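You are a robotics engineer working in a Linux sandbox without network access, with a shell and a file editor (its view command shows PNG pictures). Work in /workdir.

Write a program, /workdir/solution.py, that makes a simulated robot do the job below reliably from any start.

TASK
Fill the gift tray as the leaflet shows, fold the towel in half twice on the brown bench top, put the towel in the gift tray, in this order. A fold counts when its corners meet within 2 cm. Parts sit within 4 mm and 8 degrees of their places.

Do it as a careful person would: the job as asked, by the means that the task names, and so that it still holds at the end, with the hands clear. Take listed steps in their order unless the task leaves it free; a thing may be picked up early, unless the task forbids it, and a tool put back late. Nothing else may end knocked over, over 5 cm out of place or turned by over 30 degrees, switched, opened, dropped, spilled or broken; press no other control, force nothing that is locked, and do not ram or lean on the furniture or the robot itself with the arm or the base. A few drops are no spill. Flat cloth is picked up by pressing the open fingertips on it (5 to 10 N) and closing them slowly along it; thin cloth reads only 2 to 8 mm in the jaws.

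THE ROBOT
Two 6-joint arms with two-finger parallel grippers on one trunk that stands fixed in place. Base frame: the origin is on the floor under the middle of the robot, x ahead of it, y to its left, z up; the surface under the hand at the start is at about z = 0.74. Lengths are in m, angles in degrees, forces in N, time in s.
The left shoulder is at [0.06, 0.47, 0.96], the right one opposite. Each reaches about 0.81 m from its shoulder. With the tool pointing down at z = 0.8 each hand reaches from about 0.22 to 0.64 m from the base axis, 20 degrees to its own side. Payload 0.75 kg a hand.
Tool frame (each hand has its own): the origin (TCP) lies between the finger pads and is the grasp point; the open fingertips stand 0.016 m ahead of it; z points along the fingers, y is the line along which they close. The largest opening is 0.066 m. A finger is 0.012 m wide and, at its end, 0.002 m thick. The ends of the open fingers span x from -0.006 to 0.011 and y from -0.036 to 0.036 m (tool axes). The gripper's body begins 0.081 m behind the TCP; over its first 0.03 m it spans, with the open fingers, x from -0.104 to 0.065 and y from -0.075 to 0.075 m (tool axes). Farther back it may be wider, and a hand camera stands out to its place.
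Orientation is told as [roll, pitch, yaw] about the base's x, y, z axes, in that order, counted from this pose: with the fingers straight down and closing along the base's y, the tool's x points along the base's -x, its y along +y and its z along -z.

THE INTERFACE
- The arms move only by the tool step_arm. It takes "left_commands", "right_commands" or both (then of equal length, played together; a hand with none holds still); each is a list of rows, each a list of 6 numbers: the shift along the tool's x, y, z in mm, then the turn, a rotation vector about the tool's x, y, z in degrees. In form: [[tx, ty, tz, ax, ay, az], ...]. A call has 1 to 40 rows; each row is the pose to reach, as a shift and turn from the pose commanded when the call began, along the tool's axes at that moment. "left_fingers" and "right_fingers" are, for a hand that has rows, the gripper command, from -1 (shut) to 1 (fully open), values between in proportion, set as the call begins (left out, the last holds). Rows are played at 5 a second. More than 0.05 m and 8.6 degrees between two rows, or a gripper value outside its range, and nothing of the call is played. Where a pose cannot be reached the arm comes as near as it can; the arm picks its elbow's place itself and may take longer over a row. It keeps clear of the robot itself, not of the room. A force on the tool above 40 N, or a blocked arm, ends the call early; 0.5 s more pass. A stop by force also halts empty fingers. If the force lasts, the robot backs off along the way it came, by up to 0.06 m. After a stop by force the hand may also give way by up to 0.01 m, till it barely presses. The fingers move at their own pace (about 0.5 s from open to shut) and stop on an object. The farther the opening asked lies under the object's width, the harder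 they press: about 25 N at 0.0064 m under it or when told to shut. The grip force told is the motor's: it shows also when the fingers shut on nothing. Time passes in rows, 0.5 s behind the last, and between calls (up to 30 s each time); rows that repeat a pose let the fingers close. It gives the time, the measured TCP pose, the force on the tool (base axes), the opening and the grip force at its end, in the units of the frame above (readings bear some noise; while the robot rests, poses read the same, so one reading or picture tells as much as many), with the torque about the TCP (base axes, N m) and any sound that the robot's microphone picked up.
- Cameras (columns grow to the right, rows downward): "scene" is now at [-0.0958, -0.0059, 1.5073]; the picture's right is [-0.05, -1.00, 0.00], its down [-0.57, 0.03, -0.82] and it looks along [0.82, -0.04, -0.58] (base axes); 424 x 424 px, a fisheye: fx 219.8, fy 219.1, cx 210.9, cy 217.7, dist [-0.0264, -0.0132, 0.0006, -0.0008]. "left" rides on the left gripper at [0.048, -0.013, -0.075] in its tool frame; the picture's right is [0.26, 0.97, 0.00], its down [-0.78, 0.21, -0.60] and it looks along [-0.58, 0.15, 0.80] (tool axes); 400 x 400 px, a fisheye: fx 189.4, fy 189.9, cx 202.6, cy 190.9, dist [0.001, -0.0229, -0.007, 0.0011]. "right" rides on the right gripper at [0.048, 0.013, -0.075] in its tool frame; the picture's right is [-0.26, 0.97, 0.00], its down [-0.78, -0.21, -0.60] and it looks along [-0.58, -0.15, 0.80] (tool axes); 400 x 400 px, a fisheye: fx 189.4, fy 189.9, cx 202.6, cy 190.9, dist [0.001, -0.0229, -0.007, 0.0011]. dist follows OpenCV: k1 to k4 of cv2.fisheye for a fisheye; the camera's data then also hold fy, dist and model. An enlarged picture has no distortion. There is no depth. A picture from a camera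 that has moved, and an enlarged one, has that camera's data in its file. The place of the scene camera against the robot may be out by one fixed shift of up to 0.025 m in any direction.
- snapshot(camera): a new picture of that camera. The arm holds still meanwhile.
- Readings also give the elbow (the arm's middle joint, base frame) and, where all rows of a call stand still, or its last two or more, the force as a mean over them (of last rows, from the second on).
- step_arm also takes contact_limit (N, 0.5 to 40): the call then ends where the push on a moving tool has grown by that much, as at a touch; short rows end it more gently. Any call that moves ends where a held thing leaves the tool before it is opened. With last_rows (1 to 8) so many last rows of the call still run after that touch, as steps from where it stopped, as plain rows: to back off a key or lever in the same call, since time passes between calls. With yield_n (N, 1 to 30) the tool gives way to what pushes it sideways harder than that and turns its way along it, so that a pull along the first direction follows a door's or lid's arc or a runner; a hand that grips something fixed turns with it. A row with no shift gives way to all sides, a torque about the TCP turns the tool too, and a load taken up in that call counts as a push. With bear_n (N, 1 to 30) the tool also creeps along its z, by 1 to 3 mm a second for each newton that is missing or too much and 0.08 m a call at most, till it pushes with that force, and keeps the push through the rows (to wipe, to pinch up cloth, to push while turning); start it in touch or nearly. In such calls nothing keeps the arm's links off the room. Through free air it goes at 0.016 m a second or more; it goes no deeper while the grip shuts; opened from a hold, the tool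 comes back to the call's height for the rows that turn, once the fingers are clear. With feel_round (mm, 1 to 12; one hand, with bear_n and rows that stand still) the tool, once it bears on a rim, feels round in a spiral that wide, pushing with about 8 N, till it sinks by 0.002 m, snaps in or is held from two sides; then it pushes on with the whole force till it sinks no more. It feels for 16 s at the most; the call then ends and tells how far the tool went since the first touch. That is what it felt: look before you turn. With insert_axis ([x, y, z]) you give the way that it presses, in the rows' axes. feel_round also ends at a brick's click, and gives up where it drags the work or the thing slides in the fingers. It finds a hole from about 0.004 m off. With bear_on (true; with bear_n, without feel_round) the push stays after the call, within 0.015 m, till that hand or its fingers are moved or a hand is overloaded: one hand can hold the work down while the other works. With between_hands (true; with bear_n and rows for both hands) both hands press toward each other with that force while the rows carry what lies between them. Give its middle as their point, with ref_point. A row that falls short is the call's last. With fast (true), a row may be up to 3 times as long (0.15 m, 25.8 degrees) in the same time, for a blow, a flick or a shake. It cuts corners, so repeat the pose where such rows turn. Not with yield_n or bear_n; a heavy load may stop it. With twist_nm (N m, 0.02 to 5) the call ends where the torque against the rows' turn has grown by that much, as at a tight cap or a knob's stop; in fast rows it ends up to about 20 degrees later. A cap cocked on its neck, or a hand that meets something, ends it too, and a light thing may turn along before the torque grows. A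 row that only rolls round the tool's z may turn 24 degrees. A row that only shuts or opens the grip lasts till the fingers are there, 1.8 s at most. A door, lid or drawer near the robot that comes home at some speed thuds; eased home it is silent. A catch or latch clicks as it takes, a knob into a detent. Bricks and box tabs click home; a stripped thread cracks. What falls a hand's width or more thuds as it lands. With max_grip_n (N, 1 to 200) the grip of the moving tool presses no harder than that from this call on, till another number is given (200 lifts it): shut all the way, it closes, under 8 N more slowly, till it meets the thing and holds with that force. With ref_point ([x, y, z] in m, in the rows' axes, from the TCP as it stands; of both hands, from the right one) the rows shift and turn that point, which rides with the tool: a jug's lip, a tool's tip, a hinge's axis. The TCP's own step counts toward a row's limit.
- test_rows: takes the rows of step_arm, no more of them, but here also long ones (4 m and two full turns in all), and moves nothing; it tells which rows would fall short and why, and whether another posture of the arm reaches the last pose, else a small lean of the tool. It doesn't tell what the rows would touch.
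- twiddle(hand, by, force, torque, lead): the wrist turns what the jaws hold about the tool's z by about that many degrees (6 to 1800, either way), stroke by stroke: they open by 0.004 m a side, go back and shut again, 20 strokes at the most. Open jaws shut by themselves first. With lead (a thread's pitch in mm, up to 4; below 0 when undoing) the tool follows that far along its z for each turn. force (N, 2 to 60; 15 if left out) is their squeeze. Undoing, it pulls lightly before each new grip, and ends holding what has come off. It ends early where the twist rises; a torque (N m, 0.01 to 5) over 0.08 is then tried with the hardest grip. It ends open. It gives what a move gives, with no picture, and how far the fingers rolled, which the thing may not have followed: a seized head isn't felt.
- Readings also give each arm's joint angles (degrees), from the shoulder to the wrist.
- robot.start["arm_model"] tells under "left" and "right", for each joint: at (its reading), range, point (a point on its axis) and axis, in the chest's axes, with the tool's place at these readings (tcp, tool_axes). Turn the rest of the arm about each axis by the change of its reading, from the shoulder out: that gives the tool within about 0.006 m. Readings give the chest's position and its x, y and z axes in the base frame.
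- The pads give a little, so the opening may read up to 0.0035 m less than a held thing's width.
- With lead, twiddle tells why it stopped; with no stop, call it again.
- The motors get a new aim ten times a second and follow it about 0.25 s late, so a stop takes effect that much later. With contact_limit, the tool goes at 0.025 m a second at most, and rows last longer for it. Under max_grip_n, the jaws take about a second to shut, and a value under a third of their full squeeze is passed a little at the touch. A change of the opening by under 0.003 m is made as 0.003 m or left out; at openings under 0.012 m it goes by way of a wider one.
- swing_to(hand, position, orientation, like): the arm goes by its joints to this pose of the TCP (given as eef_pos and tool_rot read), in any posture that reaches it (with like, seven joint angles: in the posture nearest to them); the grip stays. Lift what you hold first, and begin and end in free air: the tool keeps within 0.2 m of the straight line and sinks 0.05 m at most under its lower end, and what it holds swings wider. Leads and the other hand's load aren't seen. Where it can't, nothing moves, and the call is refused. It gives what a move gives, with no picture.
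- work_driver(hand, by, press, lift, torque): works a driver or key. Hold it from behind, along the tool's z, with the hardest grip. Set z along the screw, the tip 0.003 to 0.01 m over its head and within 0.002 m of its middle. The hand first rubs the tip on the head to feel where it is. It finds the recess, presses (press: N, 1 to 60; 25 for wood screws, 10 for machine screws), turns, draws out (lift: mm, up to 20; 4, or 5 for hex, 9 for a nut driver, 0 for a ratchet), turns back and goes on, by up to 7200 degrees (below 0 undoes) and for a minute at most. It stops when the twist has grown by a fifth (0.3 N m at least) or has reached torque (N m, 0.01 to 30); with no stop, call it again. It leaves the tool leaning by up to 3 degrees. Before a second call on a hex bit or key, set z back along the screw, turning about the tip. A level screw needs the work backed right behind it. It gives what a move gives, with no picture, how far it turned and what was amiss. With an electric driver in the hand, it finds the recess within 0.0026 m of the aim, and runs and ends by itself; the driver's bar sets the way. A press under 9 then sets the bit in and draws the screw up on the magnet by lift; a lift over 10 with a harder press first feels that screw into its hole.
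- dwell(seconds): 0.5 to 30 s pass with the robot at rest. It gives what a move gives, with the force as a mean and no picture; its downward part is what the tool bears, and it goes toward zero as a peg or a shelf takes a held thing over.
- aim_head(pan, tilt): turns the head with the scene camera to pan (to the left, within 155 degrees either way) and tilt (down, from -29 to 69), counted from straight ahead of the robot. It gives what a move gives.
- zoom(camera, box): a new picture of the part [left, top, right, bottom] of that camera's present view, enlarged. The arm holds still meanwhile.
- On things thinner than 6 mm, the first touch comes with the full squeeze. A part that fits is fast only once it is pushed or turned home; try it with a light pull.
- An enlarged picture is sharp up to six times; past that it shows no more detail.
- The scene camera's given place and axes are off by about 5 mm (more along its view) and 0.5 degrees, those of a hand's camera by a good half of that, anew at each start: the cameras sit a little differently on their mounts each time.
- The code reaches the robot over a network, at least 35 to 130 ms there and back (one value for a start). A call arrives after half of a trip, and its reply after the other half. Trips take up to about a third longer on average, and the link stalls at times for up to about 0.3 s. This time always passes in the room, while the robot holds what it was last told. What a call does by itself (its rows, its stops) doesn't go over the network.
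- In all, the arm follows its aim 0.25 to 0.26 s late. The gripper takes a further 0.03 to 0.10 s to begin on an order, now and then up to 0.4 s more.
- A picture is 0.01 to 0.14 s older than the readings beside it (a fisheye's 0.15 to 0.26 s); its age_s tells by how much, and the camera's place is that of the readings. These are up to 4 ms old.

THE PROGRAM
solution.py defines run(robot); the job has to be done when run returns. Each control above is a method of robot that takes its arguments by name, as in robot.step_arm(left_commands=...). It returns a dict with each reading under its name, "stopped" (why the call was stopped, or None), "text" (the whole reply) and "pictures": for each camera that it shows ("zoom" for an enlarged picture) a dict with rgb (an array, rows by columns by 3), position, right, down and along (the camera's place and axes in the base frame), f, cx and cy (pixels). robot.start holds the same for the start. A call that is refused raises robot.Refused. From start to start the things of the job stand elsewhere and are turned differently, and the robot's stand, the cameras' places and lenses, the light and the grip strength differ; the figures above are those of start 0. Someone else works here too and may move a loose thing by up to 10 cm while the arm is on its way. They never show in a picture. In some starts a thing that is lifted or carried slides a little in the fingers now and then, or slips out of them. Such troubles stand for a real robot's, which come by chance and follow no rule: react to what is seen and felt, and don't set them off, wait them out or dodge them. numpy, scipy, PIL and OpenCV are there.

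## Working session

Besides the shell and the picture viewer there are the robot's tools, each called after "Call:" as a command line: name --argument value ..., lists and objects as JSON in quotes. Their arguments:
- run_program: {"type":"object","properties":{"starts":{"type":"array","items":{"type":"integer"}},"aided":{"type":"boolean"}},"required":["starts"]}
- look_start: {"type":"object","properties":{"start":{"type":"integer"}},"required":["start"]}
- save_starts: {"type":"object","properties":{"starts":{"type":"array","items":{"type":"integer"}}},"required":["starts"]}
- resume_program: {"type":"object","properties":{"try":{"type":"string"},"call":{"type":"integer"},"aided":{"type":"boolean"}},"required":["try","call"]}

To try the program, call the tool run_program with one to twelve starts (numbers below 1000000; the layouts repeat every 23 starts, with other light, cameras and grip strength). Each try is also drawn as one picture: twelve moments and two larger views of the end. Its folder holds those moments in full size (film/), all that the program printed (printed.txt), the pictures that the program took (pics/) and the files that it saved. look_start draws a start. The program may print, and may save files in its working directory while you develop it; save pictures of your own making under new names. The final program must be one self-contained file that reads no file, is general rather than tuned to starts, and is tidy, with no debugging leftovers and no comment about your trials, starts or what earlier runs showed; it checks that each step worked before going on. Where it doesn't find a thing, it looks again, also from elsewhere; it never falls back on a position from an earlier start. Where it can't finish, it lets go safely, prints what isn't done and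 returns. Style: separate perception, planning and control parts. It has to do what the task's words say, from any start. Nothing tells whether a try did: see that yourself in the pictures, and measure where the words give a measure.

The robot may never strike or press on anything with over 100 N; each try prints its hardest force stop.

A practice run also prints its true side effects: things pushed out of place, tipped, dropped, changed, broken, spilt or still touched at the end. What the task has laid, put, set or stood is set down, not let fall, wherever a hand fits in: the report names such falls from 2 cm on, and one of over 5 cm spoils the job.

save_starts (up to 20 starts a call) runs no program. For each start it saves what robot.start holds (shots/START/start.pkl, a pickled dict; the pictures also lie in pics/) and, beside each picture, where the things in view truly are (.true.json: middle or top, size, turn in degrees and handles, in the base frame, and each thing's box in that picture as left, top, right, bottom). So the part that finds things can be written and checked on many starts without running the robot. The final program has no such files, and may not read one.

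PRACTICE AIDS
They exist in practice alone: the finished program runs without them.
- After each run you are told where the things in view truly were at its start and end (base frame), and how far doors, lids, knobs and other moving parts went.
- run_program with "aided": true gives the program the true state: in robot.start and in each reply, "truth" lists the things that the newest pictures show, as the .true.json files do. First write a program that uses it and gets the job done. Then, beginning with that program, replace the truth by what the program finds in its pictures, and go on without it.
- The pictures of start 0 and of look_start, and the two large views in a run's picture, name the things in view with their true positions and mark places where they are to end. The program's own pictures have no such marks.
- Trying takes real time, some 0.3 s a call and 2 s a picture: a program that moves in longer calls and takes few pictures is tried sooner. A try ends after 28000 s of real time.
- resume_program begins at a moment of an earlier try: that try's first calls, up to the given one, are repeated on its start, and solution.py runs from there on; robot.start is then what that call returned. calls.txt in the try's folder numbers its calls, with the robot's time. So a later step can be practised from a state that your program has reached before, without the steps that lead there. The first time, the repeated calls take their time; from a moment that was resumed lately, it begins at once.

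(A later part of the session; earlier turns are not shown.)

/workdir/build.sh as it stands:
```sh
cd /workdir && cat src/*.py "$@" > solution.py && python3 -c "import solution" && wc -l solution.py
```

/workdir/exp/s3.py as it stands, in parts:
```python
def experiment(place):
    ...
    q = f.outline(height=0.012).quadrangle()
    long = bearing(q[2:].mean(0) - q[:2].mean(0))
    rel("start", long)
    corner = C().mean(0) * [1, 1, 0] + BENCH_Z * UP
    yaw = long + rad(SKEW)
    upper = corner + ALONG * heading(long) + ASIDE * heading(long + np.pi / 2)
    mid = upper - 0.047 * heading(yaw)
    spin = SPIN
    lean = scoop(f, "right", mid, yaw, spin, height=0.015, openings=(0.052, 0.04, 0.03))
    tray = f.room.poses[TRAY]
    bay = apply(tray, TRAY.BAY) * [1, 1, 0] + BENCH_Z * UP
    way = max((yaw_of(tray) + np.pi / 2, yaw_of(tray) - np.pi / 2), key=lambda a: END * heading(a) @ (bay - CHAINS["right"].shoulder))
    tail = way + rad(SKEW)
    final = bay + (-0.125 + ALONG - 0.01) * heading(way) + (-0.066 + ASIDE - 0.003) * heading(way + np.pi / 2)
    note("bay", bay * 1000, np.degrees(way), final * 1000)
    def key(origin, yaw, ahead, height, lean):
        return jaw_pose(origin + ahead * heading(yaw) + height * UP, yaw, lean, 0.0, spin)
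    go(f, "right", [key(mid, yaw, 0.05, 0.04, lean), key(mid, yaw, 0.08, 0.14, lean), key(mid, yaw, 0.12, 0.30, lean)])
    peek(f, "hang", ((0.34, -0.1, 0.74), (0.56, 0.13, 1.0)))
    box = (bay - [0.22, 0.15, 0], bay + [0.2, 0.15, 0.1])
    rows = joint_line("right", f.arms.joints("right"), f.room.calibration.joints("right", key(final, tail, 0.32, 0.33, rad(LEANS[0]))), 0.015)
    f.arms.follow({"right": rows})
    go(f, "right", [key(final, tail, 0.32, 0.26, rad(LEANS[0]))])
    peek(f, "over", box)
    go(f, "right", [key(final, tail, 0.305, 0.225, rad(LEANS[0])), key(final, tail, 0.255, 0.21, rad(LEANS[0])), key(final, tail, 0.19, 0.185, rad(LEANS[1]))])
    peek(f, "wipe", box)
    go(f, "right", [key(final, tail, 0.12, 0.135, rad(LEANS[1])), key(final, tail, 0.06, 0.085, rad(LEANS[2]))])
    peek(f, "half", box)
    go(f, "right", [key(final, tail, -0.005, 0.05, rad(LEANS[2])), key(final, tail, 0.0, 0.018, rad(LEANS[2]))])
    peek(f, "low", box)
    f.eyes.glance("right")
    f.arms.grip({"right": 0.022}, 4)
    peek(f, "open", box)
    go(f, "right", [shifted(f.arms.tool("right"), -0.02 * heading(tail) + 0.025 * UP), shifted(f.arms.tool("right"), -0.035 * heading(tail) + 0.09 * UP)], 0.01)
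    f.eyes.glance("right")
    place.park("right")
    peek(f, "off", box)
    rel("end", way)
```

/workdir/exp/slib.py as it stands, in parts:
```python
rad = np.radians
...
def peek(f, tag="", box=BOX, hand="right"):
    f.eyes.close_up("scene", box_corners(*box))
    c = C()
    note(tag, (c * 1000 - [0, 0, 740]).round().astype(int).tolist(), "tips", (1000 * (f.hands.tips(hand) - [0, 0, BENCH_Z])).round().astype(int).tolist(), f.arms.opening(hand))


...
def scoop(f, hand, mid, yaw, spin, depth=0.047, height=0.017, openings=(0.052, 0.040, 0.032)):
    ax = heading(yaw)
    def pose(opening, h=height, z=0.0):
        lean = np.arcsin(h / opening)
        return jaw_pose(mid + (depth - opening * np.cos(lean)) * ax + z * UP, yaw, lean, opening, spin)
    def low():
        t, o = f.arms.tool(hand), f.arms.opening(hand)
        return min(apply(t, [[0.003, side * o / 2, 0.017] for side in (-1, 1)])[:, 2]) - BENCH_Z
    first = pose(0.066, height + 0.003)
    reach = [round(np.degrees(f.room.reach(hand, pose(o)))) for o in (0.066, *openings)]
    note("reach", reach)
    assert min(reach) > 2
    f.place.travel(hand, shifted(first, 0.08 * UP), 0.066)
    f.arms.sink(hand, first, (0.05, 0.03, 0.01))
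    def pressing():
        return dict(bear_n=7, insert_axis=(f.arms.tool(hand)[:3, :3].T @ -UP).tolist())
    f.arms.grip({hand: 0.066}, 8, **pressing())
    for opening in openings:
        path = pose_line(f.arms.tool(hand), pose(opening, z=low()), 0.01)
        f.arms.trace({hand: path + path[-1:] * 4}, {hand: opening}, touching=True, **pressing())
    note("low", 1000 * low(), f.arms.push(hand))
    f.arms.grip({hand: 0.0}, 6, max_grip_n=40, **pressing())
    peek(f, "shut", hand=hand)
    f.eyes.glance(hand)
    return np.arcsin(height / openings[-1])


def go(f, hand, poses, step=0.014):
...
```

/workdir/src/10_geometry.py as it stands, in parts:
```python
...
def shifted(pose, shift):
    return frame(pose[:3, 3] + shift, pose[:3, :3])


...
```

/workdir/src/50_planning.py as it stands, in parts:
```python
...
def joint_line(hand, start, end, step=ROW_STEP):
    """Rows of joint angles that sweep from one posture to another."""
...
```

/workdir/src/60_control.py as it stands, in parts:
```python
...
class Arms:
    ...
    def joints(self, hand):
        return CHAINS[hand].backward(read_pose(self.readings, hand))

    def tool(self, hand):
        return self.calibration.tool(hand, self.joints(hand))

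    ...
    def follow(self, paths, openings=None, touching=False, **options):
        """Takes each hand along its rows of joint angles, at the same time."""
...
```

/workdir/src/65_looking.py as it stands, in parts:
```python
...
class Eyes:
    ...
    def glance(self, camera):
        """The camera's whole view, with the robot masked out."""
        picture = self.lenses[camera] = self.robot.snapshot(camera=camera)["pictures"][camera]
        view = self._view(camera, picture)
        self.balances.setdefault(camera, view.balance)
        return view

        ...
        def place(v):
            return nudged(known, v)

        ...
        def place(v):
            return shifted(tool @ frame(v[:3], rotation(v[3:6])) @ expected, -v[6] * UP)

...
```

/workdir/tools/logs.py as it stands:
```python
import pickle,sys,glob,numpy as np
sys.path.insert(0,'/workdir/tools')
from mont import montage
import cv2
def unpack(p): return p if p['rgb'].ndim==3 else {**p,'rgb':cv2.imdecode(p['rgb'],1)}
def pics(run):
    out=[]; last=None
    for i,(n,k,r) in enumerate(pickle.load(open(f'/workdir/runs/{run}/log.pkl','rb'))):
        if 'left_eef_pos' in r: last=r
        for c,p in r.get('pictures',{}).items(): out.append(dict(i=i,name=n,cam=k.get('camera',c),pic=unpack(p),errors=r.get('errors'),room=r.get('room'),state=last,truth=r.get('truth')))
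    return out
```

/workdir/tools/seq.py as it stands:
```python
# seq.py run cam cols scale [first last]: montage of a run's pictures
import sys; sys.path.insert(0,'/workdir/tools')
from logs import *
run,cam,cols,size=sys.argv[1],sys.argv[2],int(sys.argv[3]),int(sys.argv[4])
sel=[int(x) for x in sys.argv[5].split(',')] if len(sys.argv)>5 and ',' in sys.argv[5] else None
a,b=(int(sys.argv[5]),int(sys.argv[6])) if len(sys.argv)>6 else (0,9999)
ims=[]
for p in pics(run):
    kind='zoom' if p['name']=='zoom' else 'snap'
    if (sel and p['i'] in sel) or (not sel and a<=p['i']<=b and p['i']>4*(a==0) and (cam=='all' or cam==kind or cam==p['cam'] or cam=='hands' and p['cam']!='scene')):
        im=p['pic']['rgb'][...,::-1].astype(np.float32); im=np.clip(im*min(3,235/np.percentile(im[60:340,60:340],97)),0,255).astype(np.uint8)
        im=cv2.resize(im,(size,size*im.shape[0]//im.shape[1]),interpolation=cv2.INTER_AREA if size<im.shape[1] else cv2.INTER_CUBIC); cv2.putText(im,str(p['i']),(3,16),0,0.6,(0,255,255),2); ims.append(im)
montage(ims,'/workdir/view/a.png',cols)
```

Call:
resume_program --try "041_start7" --call 302 --aided true

```text
start 7: the program ran to its end; ended at 619 s after 32 calls; force stops 0; side effects: hair towel is still touched; picture: runs/049_start7/film.png
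truly, at the start (base frame, m): gift tray middle [0.491, -0.361, 0.76], turned 92.0 degrees; hair mask jar middle [0.285, -0.173, 0.765], turned 172.0 degrees; shampoo bar box middle [0.525, -0.011, 0.775], turned -5.0 degrees; hair oil bottle middle [0.431, 0.008, 0.785], turned -104.0 degrees; hair tie box middle [0.51, -0.147, 0.78], turned -41.0 degrees; hair mist bottle middle [0.614, -0.089, 0.789], turned -109.0 degrees; conditioner bottle middle [0.623, -0.163, 0.799], turned 27.0 degrees; towel middle [0.433, 0.261, 0.757], its own corners [[0.295, 0.322, 0.743], [0.431, 0.282, 0.743], [0.604, 0.21, 0.743], [0.375, 0.106, 0.743]], 36% lying open; brown bench top top [0.605, 0.02, 0.74], turned -90.0 degrees; gift tray top [0.49, -0.328, 0.744], turned 92.0 degrees
truly, at the end (base frame, m): gift tray middle [0.493, -0.361, 0.76], turned 92.0 degrees; hair mask jar middle [0.619, -0.444, 0.769], turned -157.0 degrees; shampoo bar box middle [0.561, -0.446, 0.779], turned 92.0 degrees; hair oil bottle middle [0.515, -0.448, 0.789], turned -148.0 degrees; hair tie box middle [0.467, -0.45, 0.784], turned -88.0 degrees; hair mist bottle middle [0.422, -0.452, 0.793], turned 178.0 degrees; conditioner bottle middle [0.37, -0.453, 0.803], turned -60.0 degrees; towel middle [0.507, -0.316, 0.757], its own corners [[0.587, -0.272, 0.8], [0.59, -0.272, 0.764], [0.582, -0.256, 0.772], [0.6, -0.256, 0.768]], 27% lying open; brown bench top top [0.605, 0.02, 0.74], turned -90.0 degrees; gift tray top [0.491, -0.328, 0.744], turned 92.0 degrees; gift set leaflet middle [0.799, -0.271, 0.873], turned -82.0 degrees
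Traceback (most recent call last): | line 2548, in run | line 2659, in experiment | line 2620, in go | AssertionError
```

```bash
cd /workdir; r=$(ls runs | tail -1); grep -v "sink\|  at " runs/$r/notes.txt | sed 's/array//g' | cut -c1-200 | tail -n +2; python3 tools/seq.py $r all 4 360 7 99
```

```text
[6 560s]     start rel to c2 [[0, 13, 14], [0, 0, 0], [18, -3, 5], [-8, -14, 8]]
[6 560s]    GAPS 14 23 | 12 34 13 24 [28, 18, 13, 28, 24, 16] open 0.29 top 0.771
[6 560s] reach [27, 23, 18, 13]
[14 583s] low 0.4485 19.4
[16 586s] shut [[328, -28, 43], [344, -24, 9], [343, -37, 17], [332, -33, 3]] tips [342, -9, 8] 0.0101
[17 586s] bay [ 487.2 -327.7  740. ] 182.0537 [ 580.8 -287.3  740. ]
[19 592s] hang [[396, 7, 332], [410, 7, 295], [412, -3, 308], [403, -5, 293]] tips [408, 22, 294] 0.0086
[23 604s] over [[304, -387, 295], [289, -394, 261], [283, -377, 269], [295, -376, 258]] tips [286, -406, 257] 0.0086
[25 608s] wipe [[414, -340, 222], [408, -344, 184], [399, -327, 191], [415, -327, 185]] tips [405, -357, 180] 0.0086
[27 611s] half [[528, -293, 124], [527, -295, 86], [517, -279, 91], [533, -278, 88]] tips [525, -309, 80] 0.0086
[29 614s] low [[587, -272, 65], [587, -273, 26], [578, -256, 32], [593, -255, 29]] tips [586, -287, 21] 0.0086
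[32 619s] open [[587, -272, 60], [590, -272, 24], [582, -256, 32], [600, -256, 28]] tips [583, -287, 14] 0.0215
[32 619s]    reach -10.5629 gap 35.8345
[32 619s] Traceback (most recent call last): | line 2548, in run | line 2659, in experiment | line 2620, in go | AssertionError
[32 619s] real 160.6558 cpu 1.2784
```

View /workdir/view/a.png

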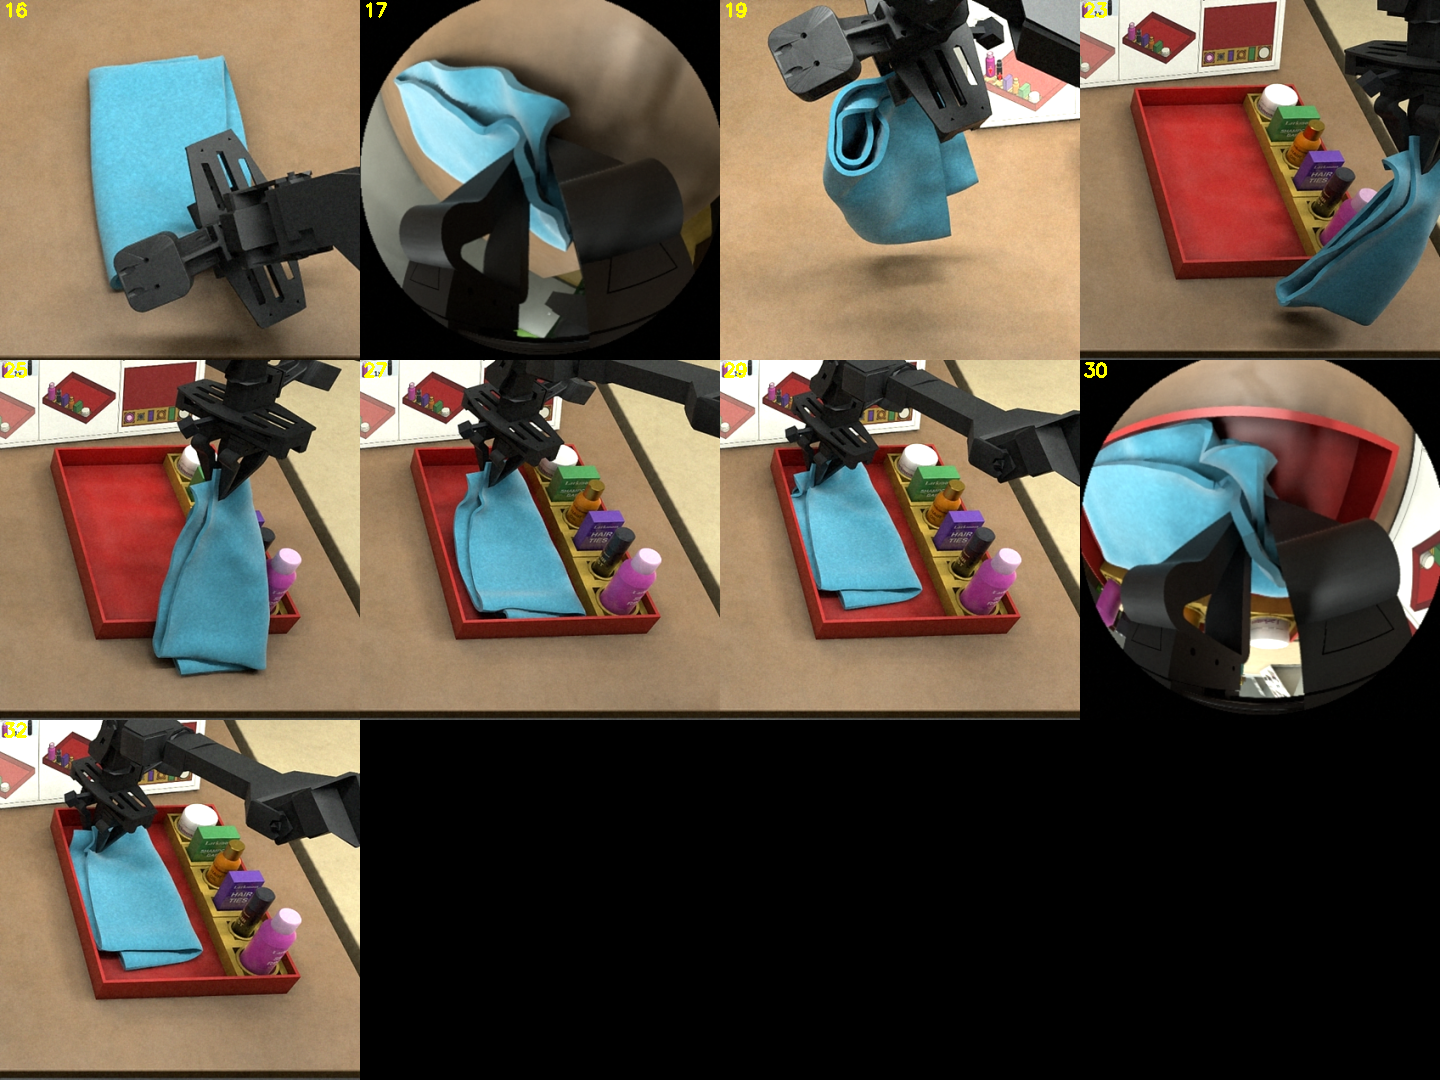

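```bash
cd /workdir; python3 - <<'EOF'
s=open('exp/s3.py').read()
a=s.index('    rows = joint_line'); b=s.index('    peek(f, "low"')
s=s[:a]+'''    rows = joint_line("right", f.arms.joints("right"), f.room.calibration.joints("right", key(final, tail, KEYS[0][0][0], 0.31, rad(KEYS[0][0][2]))), 0.015)
    f.arms.follow({"right": rows})
    for keys in KEYS:
        go(f, "right", [key(final, tail, a, h, rad(l)) for a, h, l in keys])
        peek(f, "lay", box)
'''+s[s.index('    f.eyes.glance("right")\n    f.arms.grip'):]
a=s.index('    go(f, "right", [shifted(f.arms.tool("right"), -0.02'); b=s.index('    f.eyes.glance("right")\n    place.park')
s=s[:a]+'''    go(f, "right", [key(final, tail, a, h, rad(l)) for a, h, l in OUT], 0.01)
'''+s[b:]
s=s.replace('''    peek(f, "hang", ((0.34, -0.1, 0.74), (0.56, 0.13, 1.0)))\n''','')
open('exp/s3.py','w').write(s)
EOF
cat > exp/p.py <<'EOF'
SKEW, ALONG, ASIDE, SPIN, END = 20, 0.04, 0.032, np.pi / 2, 1
KEYS = [[(0.215, 0.26, 38)], [(0.21, 0.235, 38), (0.17, 0.21, 35), (0.12, 0.16, 32)], [(0.06, 0.09, 30), (-0.005, 0.05, 28), (0.0, 0.018, 28)]]
OUT = [(-0.03, 0.04, 25), (-0.05, 0.1, 25)]
EOF
sh build.sh exp/slib.py exp/s3.py exp/p.py
```

```text
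2660 solution.py
```

Call:
resume_program --try "041_start7" --call 302 --aided true

```text
start 7: the program ran to its end; ended at 603 s after 23 calls; force stops 0; side effects: hair towel is still touched; picture: runs/050_start7/film.png
truly, at the start (base frame, m): gift tray middle [0.491, -0.361, 0.76], turned 92.0 degrees; hair mask jar middle [0.285, -0.173, 0.765], turned 172.0 degrees; shampoo bar box middle [0.525, -0.011, 0.775], turned -5.0 degrees; hair oil bottle middle [0.431, 0.008, 0.785], turned -104.0 degrees; hair tie box middle [0.51, -0.147, 0.78], turned -41.0 degrees; hair mist bottle middle [0.614, -0.089, 0.789], turned -109.0 degrees; conditioner bottle middle [0.623, -0.163, 0.799], turned 27.0 degrees; towel middle [0.433, 0.261, 0.757], its own corners [[0.295, 0.322, 0.743], [0.431, 0.282, 0.743], [0.604, 0.21, 0.743], [0.375, 0.106, 0.743]], 36% lying open; brown bench top top [0.605, 0.02, 0.74], turned -90.0 degrees; gift tray top [0.49, -0.328, 0.744], turned 92.0 degrees
truly, at the end (base frame, m): gift tray middle [0.493, -0.361, 0.76], turned 92.0 degrees; hair mask jar middle [0.619, -0.444, 0.769], turned -157.0 degrees; shampoo bar box middle [0.561, -0.446, 0.779], turned 92.0 degrees; hair oil bottle middle [0.515, -0.448, 0.789], turned -148.0 degrees; hair tie box middle [0.467, -0.45, 0.784], turned -88.0 degrees; hair mist bottle middle [0.422, -0.452, 0.793], turned 178.0 degrees; conditioner bottle middle [0.37, -0.453, 0.803], turned -60.0 degrees; towel middle [0.538, -0.31, 0.816], its own corners [[0.489, -0.335, 0.936], [0.507, -0.334, 0.9], [0.507, -0.345, 0.914], [0.499, -0.348, 0.899]], 17% lying open; brown bench top top [0.605, 0.02, 0.74], turned -90.0 degrees; gift tray top [0.492,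 -0.328, 0.744], turned 92.0 degrees; gift set leaflet middle [0.799, -0.271, 0.873], turned -82.0 degrees
Traceback (most recent call last): | line 2548, in run | line 2648, in experiment | line 2620, in go | AssertionError
```

```bash
cd /workdir; r=$(ls runs | tail -1); grep -v "sink\|  at " runs/$r/notes.txt | sed 's/array//g' | cut -c1-200 | tail -n +5; python3 tools/seq.py $r all 4 340 18 99
```

```text
[14 583s] low 0.3108 17.7
[16 586s] shut [[327, -24, 45], [344, -21, 10], [344, -33, 22], [336, -34, 7]] tips [342, -7, 10] 0.0094
[17 586s] bay [ 487.2 -327.7  740. ] 2.0537 [ 393.6 -368.1  740. ]
[21 600s] lay [[573, -300, 293], [594, -298, 261], [593, -310, 274], [587, -312, 258]] tips [592, -286, 259] 0.0086
[23 603s] lay [[489, -335, 196], [507, -334, 160], [507, -345, 174], [499, -348, 159]] tips [504, -322, 157] 0.0086
[23 603s]    reach -41.089 gap -9.2851
[23 603s] Traceback (most recent call last): | line 2548, in run | line 2648, in experiment | line 2620, in go | AssertionError
[23 603s] real 105.2051 cpu 1.0422
```

View /workdir/view/a.png

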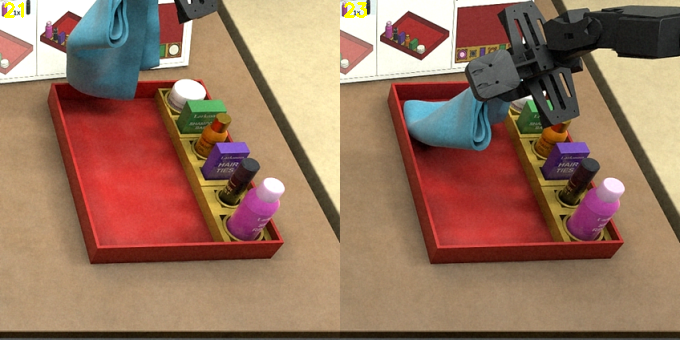

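```bash
cd /workdir; cat > exp/p.py <<'EOF'
SKEW, ALONG, ASIDE, SPIN, END = 14, 0.038, 0.036, np.pi / 2, -1
KEYS = [[(0.30, 0.26, 30), (0.29, 0.225, 30), (0.25, 0.21, 30), (0.19, 0.185, 15)], [(0.12, 0.135, 15), (0.06, 0.085, 5), (-0.005, 0.05, 0), (0.0, 0.015, 0)]]
OUT = [(-0.025, 0.035, -5), (-0.035, 0.1, -18)]
EOF
sed -i 's/f.arms.grip({"right": 0.022}, 4)/f.arms.grip({"right": 0.03}, 4)/' exp/s3.py; sh build.sh exp/slib.py exp/s3.py exp/p.py
```

```text
2660 solution.py
```

Call:
resume_program --try "041_start7" --call 302 --aided true

```text
start 7: the program ran to its end; ended at 623 s after 31 calls; force stops 0; side effects: none; picture: runs/051_start7/film.png
truly, at the start (base frame, m): gift tray middle [0.491, -0.361, 0.76], turned 92.0 degrees; hair mask jar middle [0.285, -0.173, 0.765], turned 172.0 degrees; shampoo bar box middle [0.525, -0.011, 0.775], turned -5.0 degrees; hair oil bottle middle [0.431, 0.008, 0.785], turned -104.0 degrees; hair tie box middle [0.51, -0.147, 0.78], turned -41.0 degrees; hair mist bottle middle [0.614, -0.089, 0.789], turned -109.0 degrees; conditioner bottle middle [0.623, -0.163, 0.799], turned 27.0 degrees; towel middle [0.433, 0.261, 0.757], its own corners [[0.295, 0.322, 0.743], [0.431, 0.282, 0.743], [0.604, 0.21, 0.743], [0.375, 0.106, 0.743]], 36% lying open; brown bench top top [0.605, 0.02, 0.74], turned -90.0 degrees; gift tray top [0.49, -0.328, 0.744], turned 92.0 degrees
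truly, at the end (base frame, m): gift tray middle [0.493, -0.361, 0.76], turned 92.0 degrees; hair mask jar middle [0.619, -0.444, 0.769], turned -157.0 degrees; shampoo bar box middle [0.561, -0.446, 0.779], turned 92.0 degrees; hair oil bottle middle [0.515, -0.448, 0.789], turned -148.0 degrees; hair tie box middle [0.467, -0.45, 0.784], turned -88.0 degrees; hair mist bottle middle [0.422, -0.452, 0.793], turned 178.0 degrees; conditioner bottle middle [0.37, -0.453, 0.803], turned -60.0 degrees; towel middle [0.508, -0.314, 0.756], its own corners [[0.633, -0.261, 0.762], [0.609, -0.245, 0.747], [0.602, -0.248, 0.755], [0.631, -0.24, 0.752]], 29% lying open; brown bench top top [0.605, 0.02, 0.74], turned -90.0 degrees; gift tray top [0.491, -0.328, 0.744], turned 92.0 degrees; sun fluid box middle [0.535, -0.82, 0.789], turned -75.0 degrees; wide lock lid middle [0.45, -0.895, 0.757], turned -99.0 degrees
```

```bash
cd /workdir; r=$(ls runs | tail -1); grep -v "sink\|  at " runs/$r/notes.txt | sed 's/array//g' | cut -c1-200 | tail -n +5; python3 tools/seq.py $r all 4 340 17 99
```

```text
[14 583s] low 0.4596 20.4
[16 586s] shut [[323, -25, 35], [329, -24, 5], [339, -39, 18], [323, -39, 5]] tips [338, -3, 8] 0.0094
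[17 586s] bay [ 487.2 -327.7  740. ] 182.0537 [ 583.  -291.2  740. ]
[22 606s] lay [[408, -320, 224], [408, -321, 187], [392, -310, 192], [409, -307, 185]] tips [399, -344, 181] 0.0078
[24 612s] lay [[582, -270, 63], [593, -268, 28], [579, -257, 32], [597, -254, 29]] tips [586, -291, 18] 0.0078
[27 614s] open [[597, -266, 57], [602, -263, 17], [590, -254, 23], [605, -251, 20]] tips [584, -291, 14] 0.0296
[31 623s] off [[633, -261, 22], [609, -245, 7], [602, -248, 15], [631, -240, 12]] tips [278, -619, 303] 0.0296
[31 623s]     end rel to c2 [[-23, 17, 15], [0, 0, 0], [7, 3, 8], [-22, -4, 5]]
[31 623s]    GAPS 14 23 | 12 34 13 24 [21, 8, 29, 30, 34, 23] open 0.29 top 0.772
[31 623s] real 145.2679 cpu 1.1595
```

View /workdir/view/a.png

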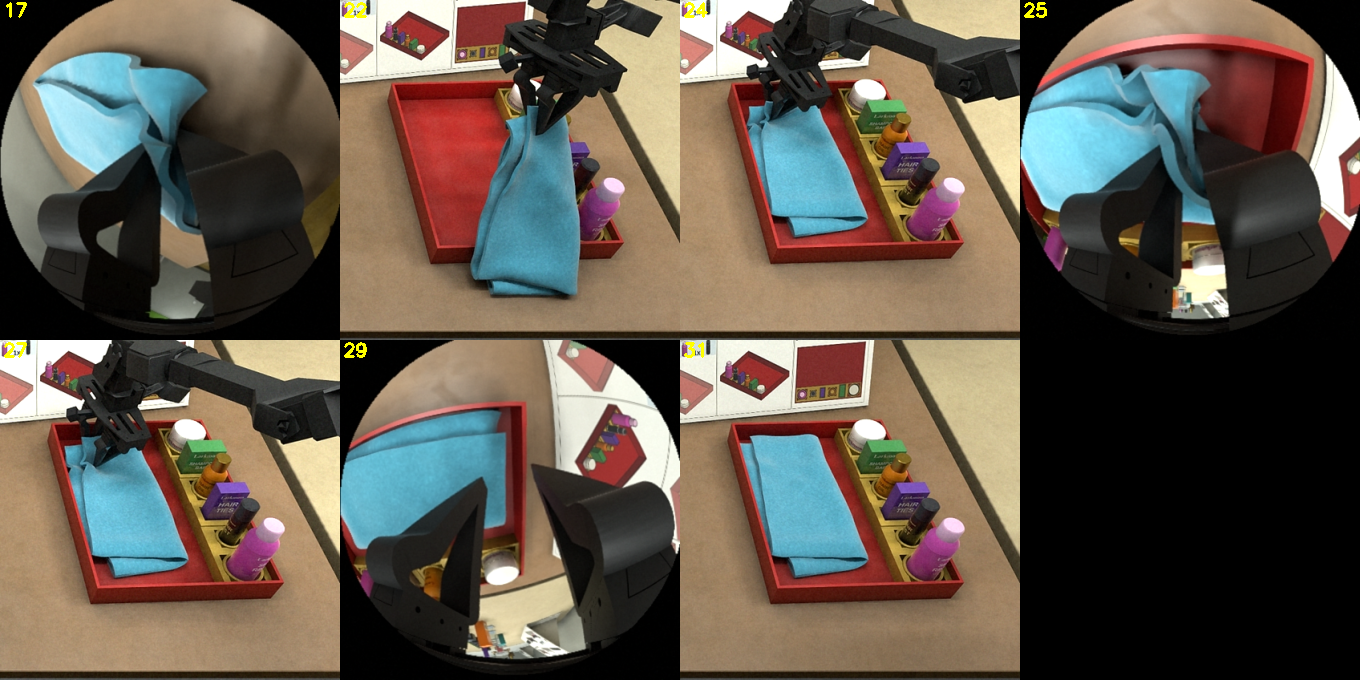

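```bash
cd /workdir; cat > exp/p.py <<'EOF'
SKEW, ALONG, ASIDE, SPIN, END = 14, 0.038, 0.036, np.pi / 2, -1
KEYS = [[(0.30, 0.26, -35), (0.29, 0.225, -35), (0.25, 0.21, -35), (0.19, 0.185, -30)], [(0.12, 0.135, -20), (0.06, 0.085, -10), (-0.005, 0.05, -5), (0.0, 0.015, 0)]]
OUT = [(-0.025, 0.035, -5), (-0.035, 0.1, -18)]
EOF
sh build.sh exp/slib.py exp/s3.py exp/p.py
```

```text
2660 solution.py
```

Call:
resume_program --try "041_start7" --call 302 --aided true

```text
start 7: the program ran to its end; ended at 623 s after 31 calls; force stops 0; side effects: none; picture: runs/052_start7/film.png
truly, at the start (base frame, m): gift tray middle [0.491, -0.361, 0.76], turned 92.0 degrees; hair mask jar middle [0.285, -0.173, 0.765], turned 172.0 degrees; shampoo bar box middle [0.525, -0.011, 0.775], turned -5.0 degrees; hair oil bottle middle [0.431, 0.008, 0.785], turned -104.0 degrees; hair tie box middle [0.51, -0.147, 0.78], turned -41.0 degrees; hair mist bottle middle [0.614, -0.089, 0.789], turned -109.0 degrees; conditioner bottle middle [0.623, -0.163, 0.799], turned 27.0 degrees; towel middle [0.433, 0.261, 0.757], its own corners [[0.295, 0.322, 0.743], [0.431, 0.282, 0.743], [0.604, 0.21, 0.743], [0.375, 0.106, 0.743]], 36% lying open; brown bench top top [0.605, 0.02, 0.74], turned -90.0 degrees; gift tray top [0.49, -0.328, 0.744], turned 92.0 degrees
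truly, at the end (base frame, m): gift tray middle [0.493, -0.361, 0.76], turned 92.0 degrees; hair mask jar middle [0.619, -0.444, 0.769], turned -157.0 degrees; shampoo bar box middle [0.561, -0.446, 0.779], turned 92.0 degrees; hair oil bottle middle [0.515, -0.448, 0.789], turned -148.0 degrees; hair tie box middle [0.467, -0.45, 0.784], turned -88.0 degrees; hair mist bottle middle [0.422, -0.452, 0.793], turned 178.0 degrees; conditioner bottle middle [0.37, -0.453, 0.803], turned -60.0 degrees; towel middle [0.509, -0.306, 0.757], its own corners [[0.631, -0.259, 0.767], [0.613, -0.238, 0.757], [0.608, -0.24, 0.767], [0.629, -0.238, 0.778]], 27% lying open; brown bench top top [0.605, 0.02, 0.74], turned -90.0 degrees; gift tray top [0.492, -0.328, 0.744], turned 92.0 degrees; sun fluid box middle [0.535, -0.82, 0.789], turned -75.0 degrees; wide lock lid middle [0.45, -0.895, 0.757], turned -99.0 degrees
```

```bash
cd /workdir; r=$(ls runs | tail -1); grep -v "sink\|  at " runs/$r/notes.txt | sed 's/array//g' | cut -c1-200 | tail -n +5; python3 tools/seq.py $r zoom 4 340 17 99
```

```text
[14 583s] low 0.4664 19.2
[16 586s] shut [[323, -30, 36], [329, -28, 5], [340, -42, 19], [323, -44, 7]] tips [339, -5, 8] 0.0101
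[17 586s] bay [ 487.2 -327.7  740. ] 182.0537 [ 583.  -291.2  740. ]
[22 606s] lay [[375, -334, 219], [400, -321, 192], [380, -312, 191], [398, -308, 194]] tips [396, -343, 178] 0.0082
[24 611s] lay [[585, -274, 65], [594, -267, 27], [575, -259, 37], [592, -254, 27]] tips [583, -291, 17] 0.0082
[27 613s] open [[596, -271, 61], [602, -265, 25], [590, -254, 38], [606, -255, 29]] tips [583, -291, 15] 0.03
[31 623s] off [[631, -259, 27], [613, -238, 17], [608, -240, 27], [629, -238, 38]] tips [276, -619, 301] 0.03
[31 623s]     end rel to c2 [[-17, 22, 10], [0, 0, 0], [5, 2, 10], [-16, 1, 21]]
[31 623s]    GAPS 14 23 | 12 34 13 24 [21, 5, 28, 21, 30, 16] open 0.27 top 0.779
[31 623s] real 127.1735 cpu 1.2834
```

View /workdir/view/a.png

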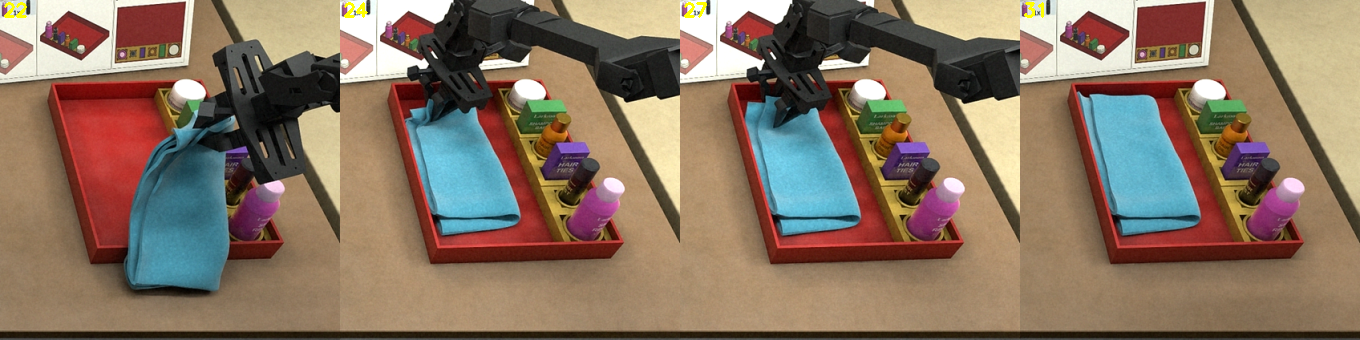

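```bash
cd /workdir; sed -i 's/height=0.015, openings=(0.052, 0.04, 0.03)/height=HEIGHT, openings=OPENINGS/; s/(-0.066 + ASIDE - 0.003)/(-0.066 + ASIDE + 0.008)/; s/(-0.125 + ALONG - 0.01)/(-0.125 + ALONG)/' exp/s3.py; sed -i 's/    note("low", 1000 \* low(), f.arms.push(hand))/        note("low", 1000 * low(), f.arms.push(hand))\n        f.eyes.glance(hand)/' exp/slib.py; echo 'HEIGHT, OPENINGS = 0.0105, (0.05, 0.036, 0.022)' >> exp/p.py
sh build.sh exp/slib.py exp/s3.py exp/p.py
```

```text
2662 solution.py
```

Call:
resume_program --try "041_start7" --call 302 --aided true

```text
start 7: the program ran to its end; ended at 623 s after 34 calls; force stops 0; side effects: none; picture: runs/053_start7/film.png
truly, at the start (base frame, m): gift tray middle [0.491, -0.361, 0.76], turned 92.0 degrees; hair mask jar middle [0.285, -0.173, 0.765], turned 172.0 degrees; shampoo bar box middle [0.525, -0.011, 0.775], turned -5.0 degrees; hair oil bottle middle [0.431, 0.008, 0.785], turned -104.0 degrees; hair tie box middle [0.51, -0.147, 0.78], turned -41.0 degrees; hair mist bottle middle [0.614, -0.089, 0.789], turned -109.0 degrees; conditioner bottle middle [0.623, -0.163, 0.799], turned 27.0 degrees; towel middle [0.433, 0.261, 0.757], its own corners [[0.295, 0.322, 0.743], [0.431, 0.282, 0.743], [0.604, 0.21, 0.743], [0.375, 0.106, 0.743]], 36% lying open; brown bench top top [0.605, 0.02, 0.74], turned -90.0 degrees; gift tray top [0.49, -0.328, 0.744], turned 92.0 degrees
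truly, at the end (base frame, m): gift tray middle [0.493, -0.361, 0.76], turned 92.0 degrees; hair mask jar middle [0.619, -0.444, 0.769], turned -157.0 degrees; shampoo bar box middle [0.561, -0.446, 0.779], turned 92.0 degrees; hair oil bottle middle [0.515, -0.448, 0.789], turned -148.0 degrees; hair tie box middle [0.467, -0.45, 0.784], turned -88.0 degrees; hair mist bottle middle [0.422, -0.452, 0.793], turned 178.0 degrees; conditioner bottle middle [0.37, -0.453, 0.803], turned -60.0 degrees; towel middle [0.503, -0.321, 0.756], its own corners [[0.62, -0.267, 0.763], [0.611, -0.254, 0.747], [0.602, -0.253, 0.753], [0.622, -0.245, 0.748]], 28% lying open; brown bench top top [0.605, 0.02, 0.74], turned -90.0 degrees; gift tray top [0.491, -0.328, 0.744], turned 92.0 degrees; sun fluid box middle [0.535, -0.82, 0.789], turned -75.0 degrees; wide lock lid middle [0.45, -0.895, 0.757], turned -99.0 degrees
```

```bash
cd /workdir; r=$(ls runs | tail -1); grep -v "sink\|  at " runs/$r/notes.txt | sed 's/array//g' | cut -c1-200 | tail -n +5; python3 tools/seq.py $r all 5 320 8 99
```

```text
[12 579s] low -0.449 13.3
[14 582s] low -0.2024 16.0
[16 584s] low 0.3485 16.1
[19 586s] shut [[333, -32, 39], [336, -27, 5], [347, -40, 20], [329, -44, 8]] tips [345, -5, 7] 0.0113
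[20 586s] bay [ 487.2 -327.7  740. ] 182.0537 [ 573.4 -302.6  740. ]
[25 606s] lay [[358, -336, 209], [387, -335, 190], [370, -325, 188], [386, -321, 190]] tips [387, -355, 177] 0.009
[27 612s] lay [[567, -280, 59], [582, -283, 27], [566, -273, 34], [581, -270, 27]] tips [576, -306, 18] 0.009
[30 614s] open [[570, -273, 42], [593, -279, 26], [568, -268, 30], [592, -266, 25]] tips [575, -306, 14] 0.0296
[34 623s] off [[620, -267, 23], [611, -254, 7], [602, -253, 13], [622, -245, 8]] tips [274, -619, 299] 0.0296
[34 623s]     end rel to c2 [[-9, 13, 16], [0, 0, 0], [9, -1, 6], [-11, -9, 1]]
[34 623s]    GAPS 14 23 | 12 34 13 24 [22, 9, 16, 22, 23, 14] open 0.28 top 0.775
[34 623s] real 152.7972 cpu 1.3066
```

View /workdir/view/a.png

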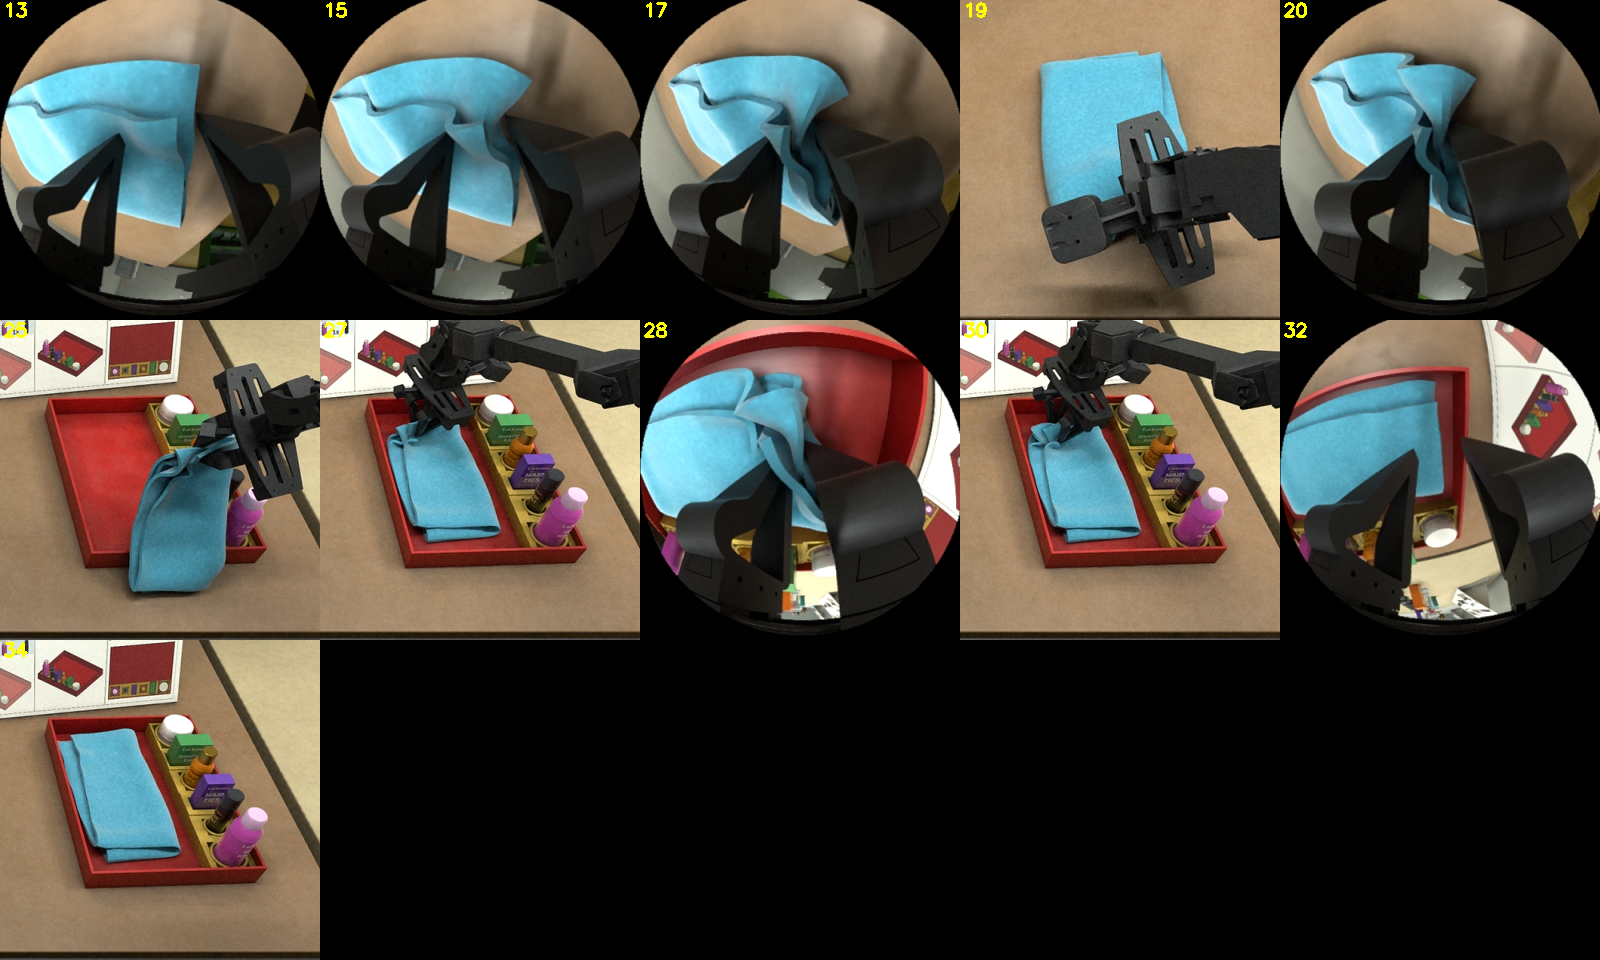

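```bash
cd /workdir; sed -n 35,58p src/20_models.py; sed -n 8,45p src/35_calibration.py; cat src/00_head.py; grep -v "sink" runs/030_start7/notes.txt | sed 's/array//g' | cut -c1-220 | head -42
```

```text
    def backward(self, pose):
        """Joint angles for a tool pose; the arm stretches toward one that is too far."""
        wrist = pose[:3, 3] - self.HAND * pose[:3, 2] - self.shoulder
        span = min(np.linalg.norm(wrist), self.UPPER + self.FORE - 1e-6)
        azimuth, rise = bearing(wrist), np.arctan2(wrist[2], np.hypot(wrist[0], wrist[1]))
        excess = self.UPPER ** 2 - self.FORE ** 2
        upper = rise + np.arccos(min(1.0, (span ** 2 + excess) / (2 * self.UPPER * span)))
        fore = rise - np.arccos(min(1.0, (span ** 2 - excess) / (2 * self.FORE * span)))
        turn = (about_z(azimuth) @ about_y(-fore)).T @ pose[:3, :3] @ self.MOUNT.T
        return np.array([self.sign * azimuth, self.UPPER_RISE - upper,
                         np.pi / 2 - self.UPPER_RISE + upper - fore,
                         self.sign * np.arctan2(turn[1, 0], -turn[2, 0]),
                         np.arccos(np.clip(turn[0, 0], -1.0, 1.0)),
                         self.sign * np.arctan2(turn[0, 1], turn[0, 2])])

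    def margin(self, q):
        """How far the joints stay from their limits; below 0 the posture is out of reach."""
        return float(min((q - self.LIMITS[:, 0]).min(), (self.LIMITS[:, 1] - q).min()))

    def limited(self, q):
        return np.clip(q, self.LIMITS[:, 0] + 0.05, self.LIMITS[:, 1] - 0.05)


    """The errors of both arms and all cameras, found from their views of the tray."""

    # joint offsets, shift of the arm's base, shift and turn of its camera
    ARM_SPREAD = np.r_[np.radians([1.5, 1.0, 1.0, 3.0, 3.0, 3.0]), [0.006] * 3,
                       [0.003, 0.003, 0.004], np.radians([0.3] * 3)]
    SCENE_SPREAD = np.r_[[0.015] * 3, np.radians([0.5] * 3)]
    SPREADS = {"left": ARM_SPREAD, "right": ARM_SPREAD, "scene": SCENE_SPREAD,
               "tray": np.array([0.05, 0.05, 0.2])}
    VIEW_ERROR = np.r_[[0.0007] * 3, np.radians([0.15] * 3)]
    POSTURES = np.radians([[0, 20, 100, 0, 60, 0], [50, 40, 70, 0, 60, 50]])

    def __init__(self, mounts):
        self.mounts = mounts
        self.errors = {name: np.zeros(len(spread)) for name, spread in self.SPREADS.items()}
        self.sightings = []
        self.tray_guess = None

    def tool(self, hand, joints):
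        """The true tool pose at these joint readings."""
        error = self.errors[hand]
        return shifted(CHAINS[hand].forward(joints + error[:6]), error[6:9])

    def joints(self, hand, tool):
        """The joint readings at this true tool pose."""
        error = self.errors[hand]
        return CHAINS[hand].backward(shifted(tool, -error[6:9])) - error[:6]

    def mount(self, hand):
        return nudged(self.mounts[hand], self.errors[hand][9:])

    def camera(self, name, reported):
        """The true pose of a camera whose pose is reported so."""
        if name == "scene":
            return nudged(reported, self.errors[name])
        joints = CHAINS[name].backward(reported @ inverse(self.mounts[name]))
        return self.tool(name, joints) @ self.mount(name)

    @property
"""Fills the gift tray, folds the towel in half twice on the bench and lays it in the tray."""

import copy
import dataclasses
import functools
import itertools
from dataclasses import dataclass

import cv2
import numpy as np
from scipy.ndimage import gaussian_filter1d, maximum_filter1d
from scipy.optimize import least_squares
from scipy.spatial.transform import Rotation
[6 389s]    towel [[295, 322, 3], [431, 282, 3], [604, 210, 3], [375, 106, 3]]
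[6 389s] hems [(([372.2, 105.1]), ([602.7, 209.2]), 0.253, 114)]
[8 398s] corner left [372.2 105.1 740. ] 69.3003 [(([371. , 106.3]), 63, 7)]
[8 398s]    towel [[295, 322, 3], [431, 282, 3], [604, 210, 3], [375, 106, 3]]
[12 406s]   pressed left 1.2683 [-2.   2.2 -1.3]
[13 409s]   pinched left 0.0031 tilt 4.0 reach 25.2687
[15 416s]   at [(21, 0.0031, [235, -21, 21])]
[17 424s] corner right [468.9 -42.7 740. ] 120.4467 [(([472.9, -65.1]), 129, 1)]
[17 424s]    towel [[284, 329, 3], [423, 272, 4], [473, -64, 3], [240, -25, 26]]
[19 426s] corner right [472.9 -65.1 740. ] 129.2826 [(([472.5, -65.2]), 129, 2)]
[19 426s]    towel [[284, 329, 3], [423, 272, 4], [473, -64, 3], [240, -25, 26]]
[23 434s]   pressed right -3.4754 [ 0.4 -4.3  1.1]
[24 437s]   pinched right 0.0023 tilt 15.5123 reach 18.244
[27 450s]   at [(20, 0.0027, [241, 146, 515]), (19, 0.0023, [271, -73, 512])]
[28 450s]    towel [[271, 190, 53], [289, -59, 38], [269, -80, 524], [237, 144, 520]]
[28 450s] hem []
[29 457s]   at [(19, 0.0027, [531, 174, 228]), (18, 0.0023, [558, -45, 229])]
[30 457s]    towel [[322, 200, 3], [325, -54, 3], [555, -48, 240], [529, 171, 236]]
[30 457s] hem [(([319. , 199.1]), ([322., -55.]), 0.254, 1)]
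[30 457s] site [285.  40.] 6.0 cost 0.3518
[31 462s]   at [(26, 0.0027, [433, 181, 99]), (18, 0.0023, [439, -40, 98])]
[32 462s]    towel [[322, 200, 3], [325, -54, 3], [440, -40, 111], [432, 178, 107]]
[32 462s] hem [(([319.8, 199. ]), ([322.9, -55.1]), 0.254, 1)]
[33 466s]   at [(31, 0.0027, [343, 180, 8]), (19, 0.0023, [351, -40, 7])]
[39 483s]    towel [[301, 196, 3], [310, -60, 3], [328, -64, 14], [299, 188, 8]]
[39 483s] SQUARE [298.4 196.4 301.8 -62.6 561.9 -44.2 538.3 212.6] [259.1 260.7 257.8 240.4]
[39 483s]    GAPS 14 23 | 12 34 13 24 [8, 18, 256, 254, 261, 248] open 0.52 top 0.76
[42 494s] middle right [320.1  68.3 740. ] [322.4  66.5 740. ] 0.2545
[42 494s]    towel [[301, 196, 3], [310, -60, 3], [328, -64, 14], [299, 188, 8]]
[46 502s]   pressed right -2.3315 [ 1.8 -2.2  5.2]
[47 505s]   pinched right 0.0082 tilt 24.0 reach 9.5776
[50 514s] middle left [510.2  81.4 740. ] [501.8  82.5 740. ] 0.249
[50 514s]    towel [[292, 180, 3], [299, -19, 3], [310, -28, 13], [292, 174, 9]]
[54 522s]   pressed left 1.037 [-0.2  1.   4.7]
[55 528s]   pinched left 0.0086 tilt 24.0 reach 15.1253
[58 542s]   at [(17, 0.0082, [291, 87, 135]), (12, 0.0074, [290, -89, 131])]
[59 542s]    towel [[297, -103, 21], [303, -114, 33], [309, -102, 42], [266, -94, 27]]
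[60 547s]   at [(21, 0.0082, [409, 85, 17]), (21, 0.0074, [405, -84, 14])]
[65 558s]    towel [[280, -99, 3], [302, -107, 3], [323, -96, 3], [280, -90, 9]]
[65 558s] PACKET [ 309.2  141.8  260.1 -102.8  415.2 -113.7  443.6  123.4] [249.5 155.5 238.8 135.7]
[65 558s]    GAPS 14 23 | 12 34 13 24 [9, 24, 23, 43, 43, 28] open 0.27 top 0.777
[65 558s] real 287.2978 cpu 3.3902
```

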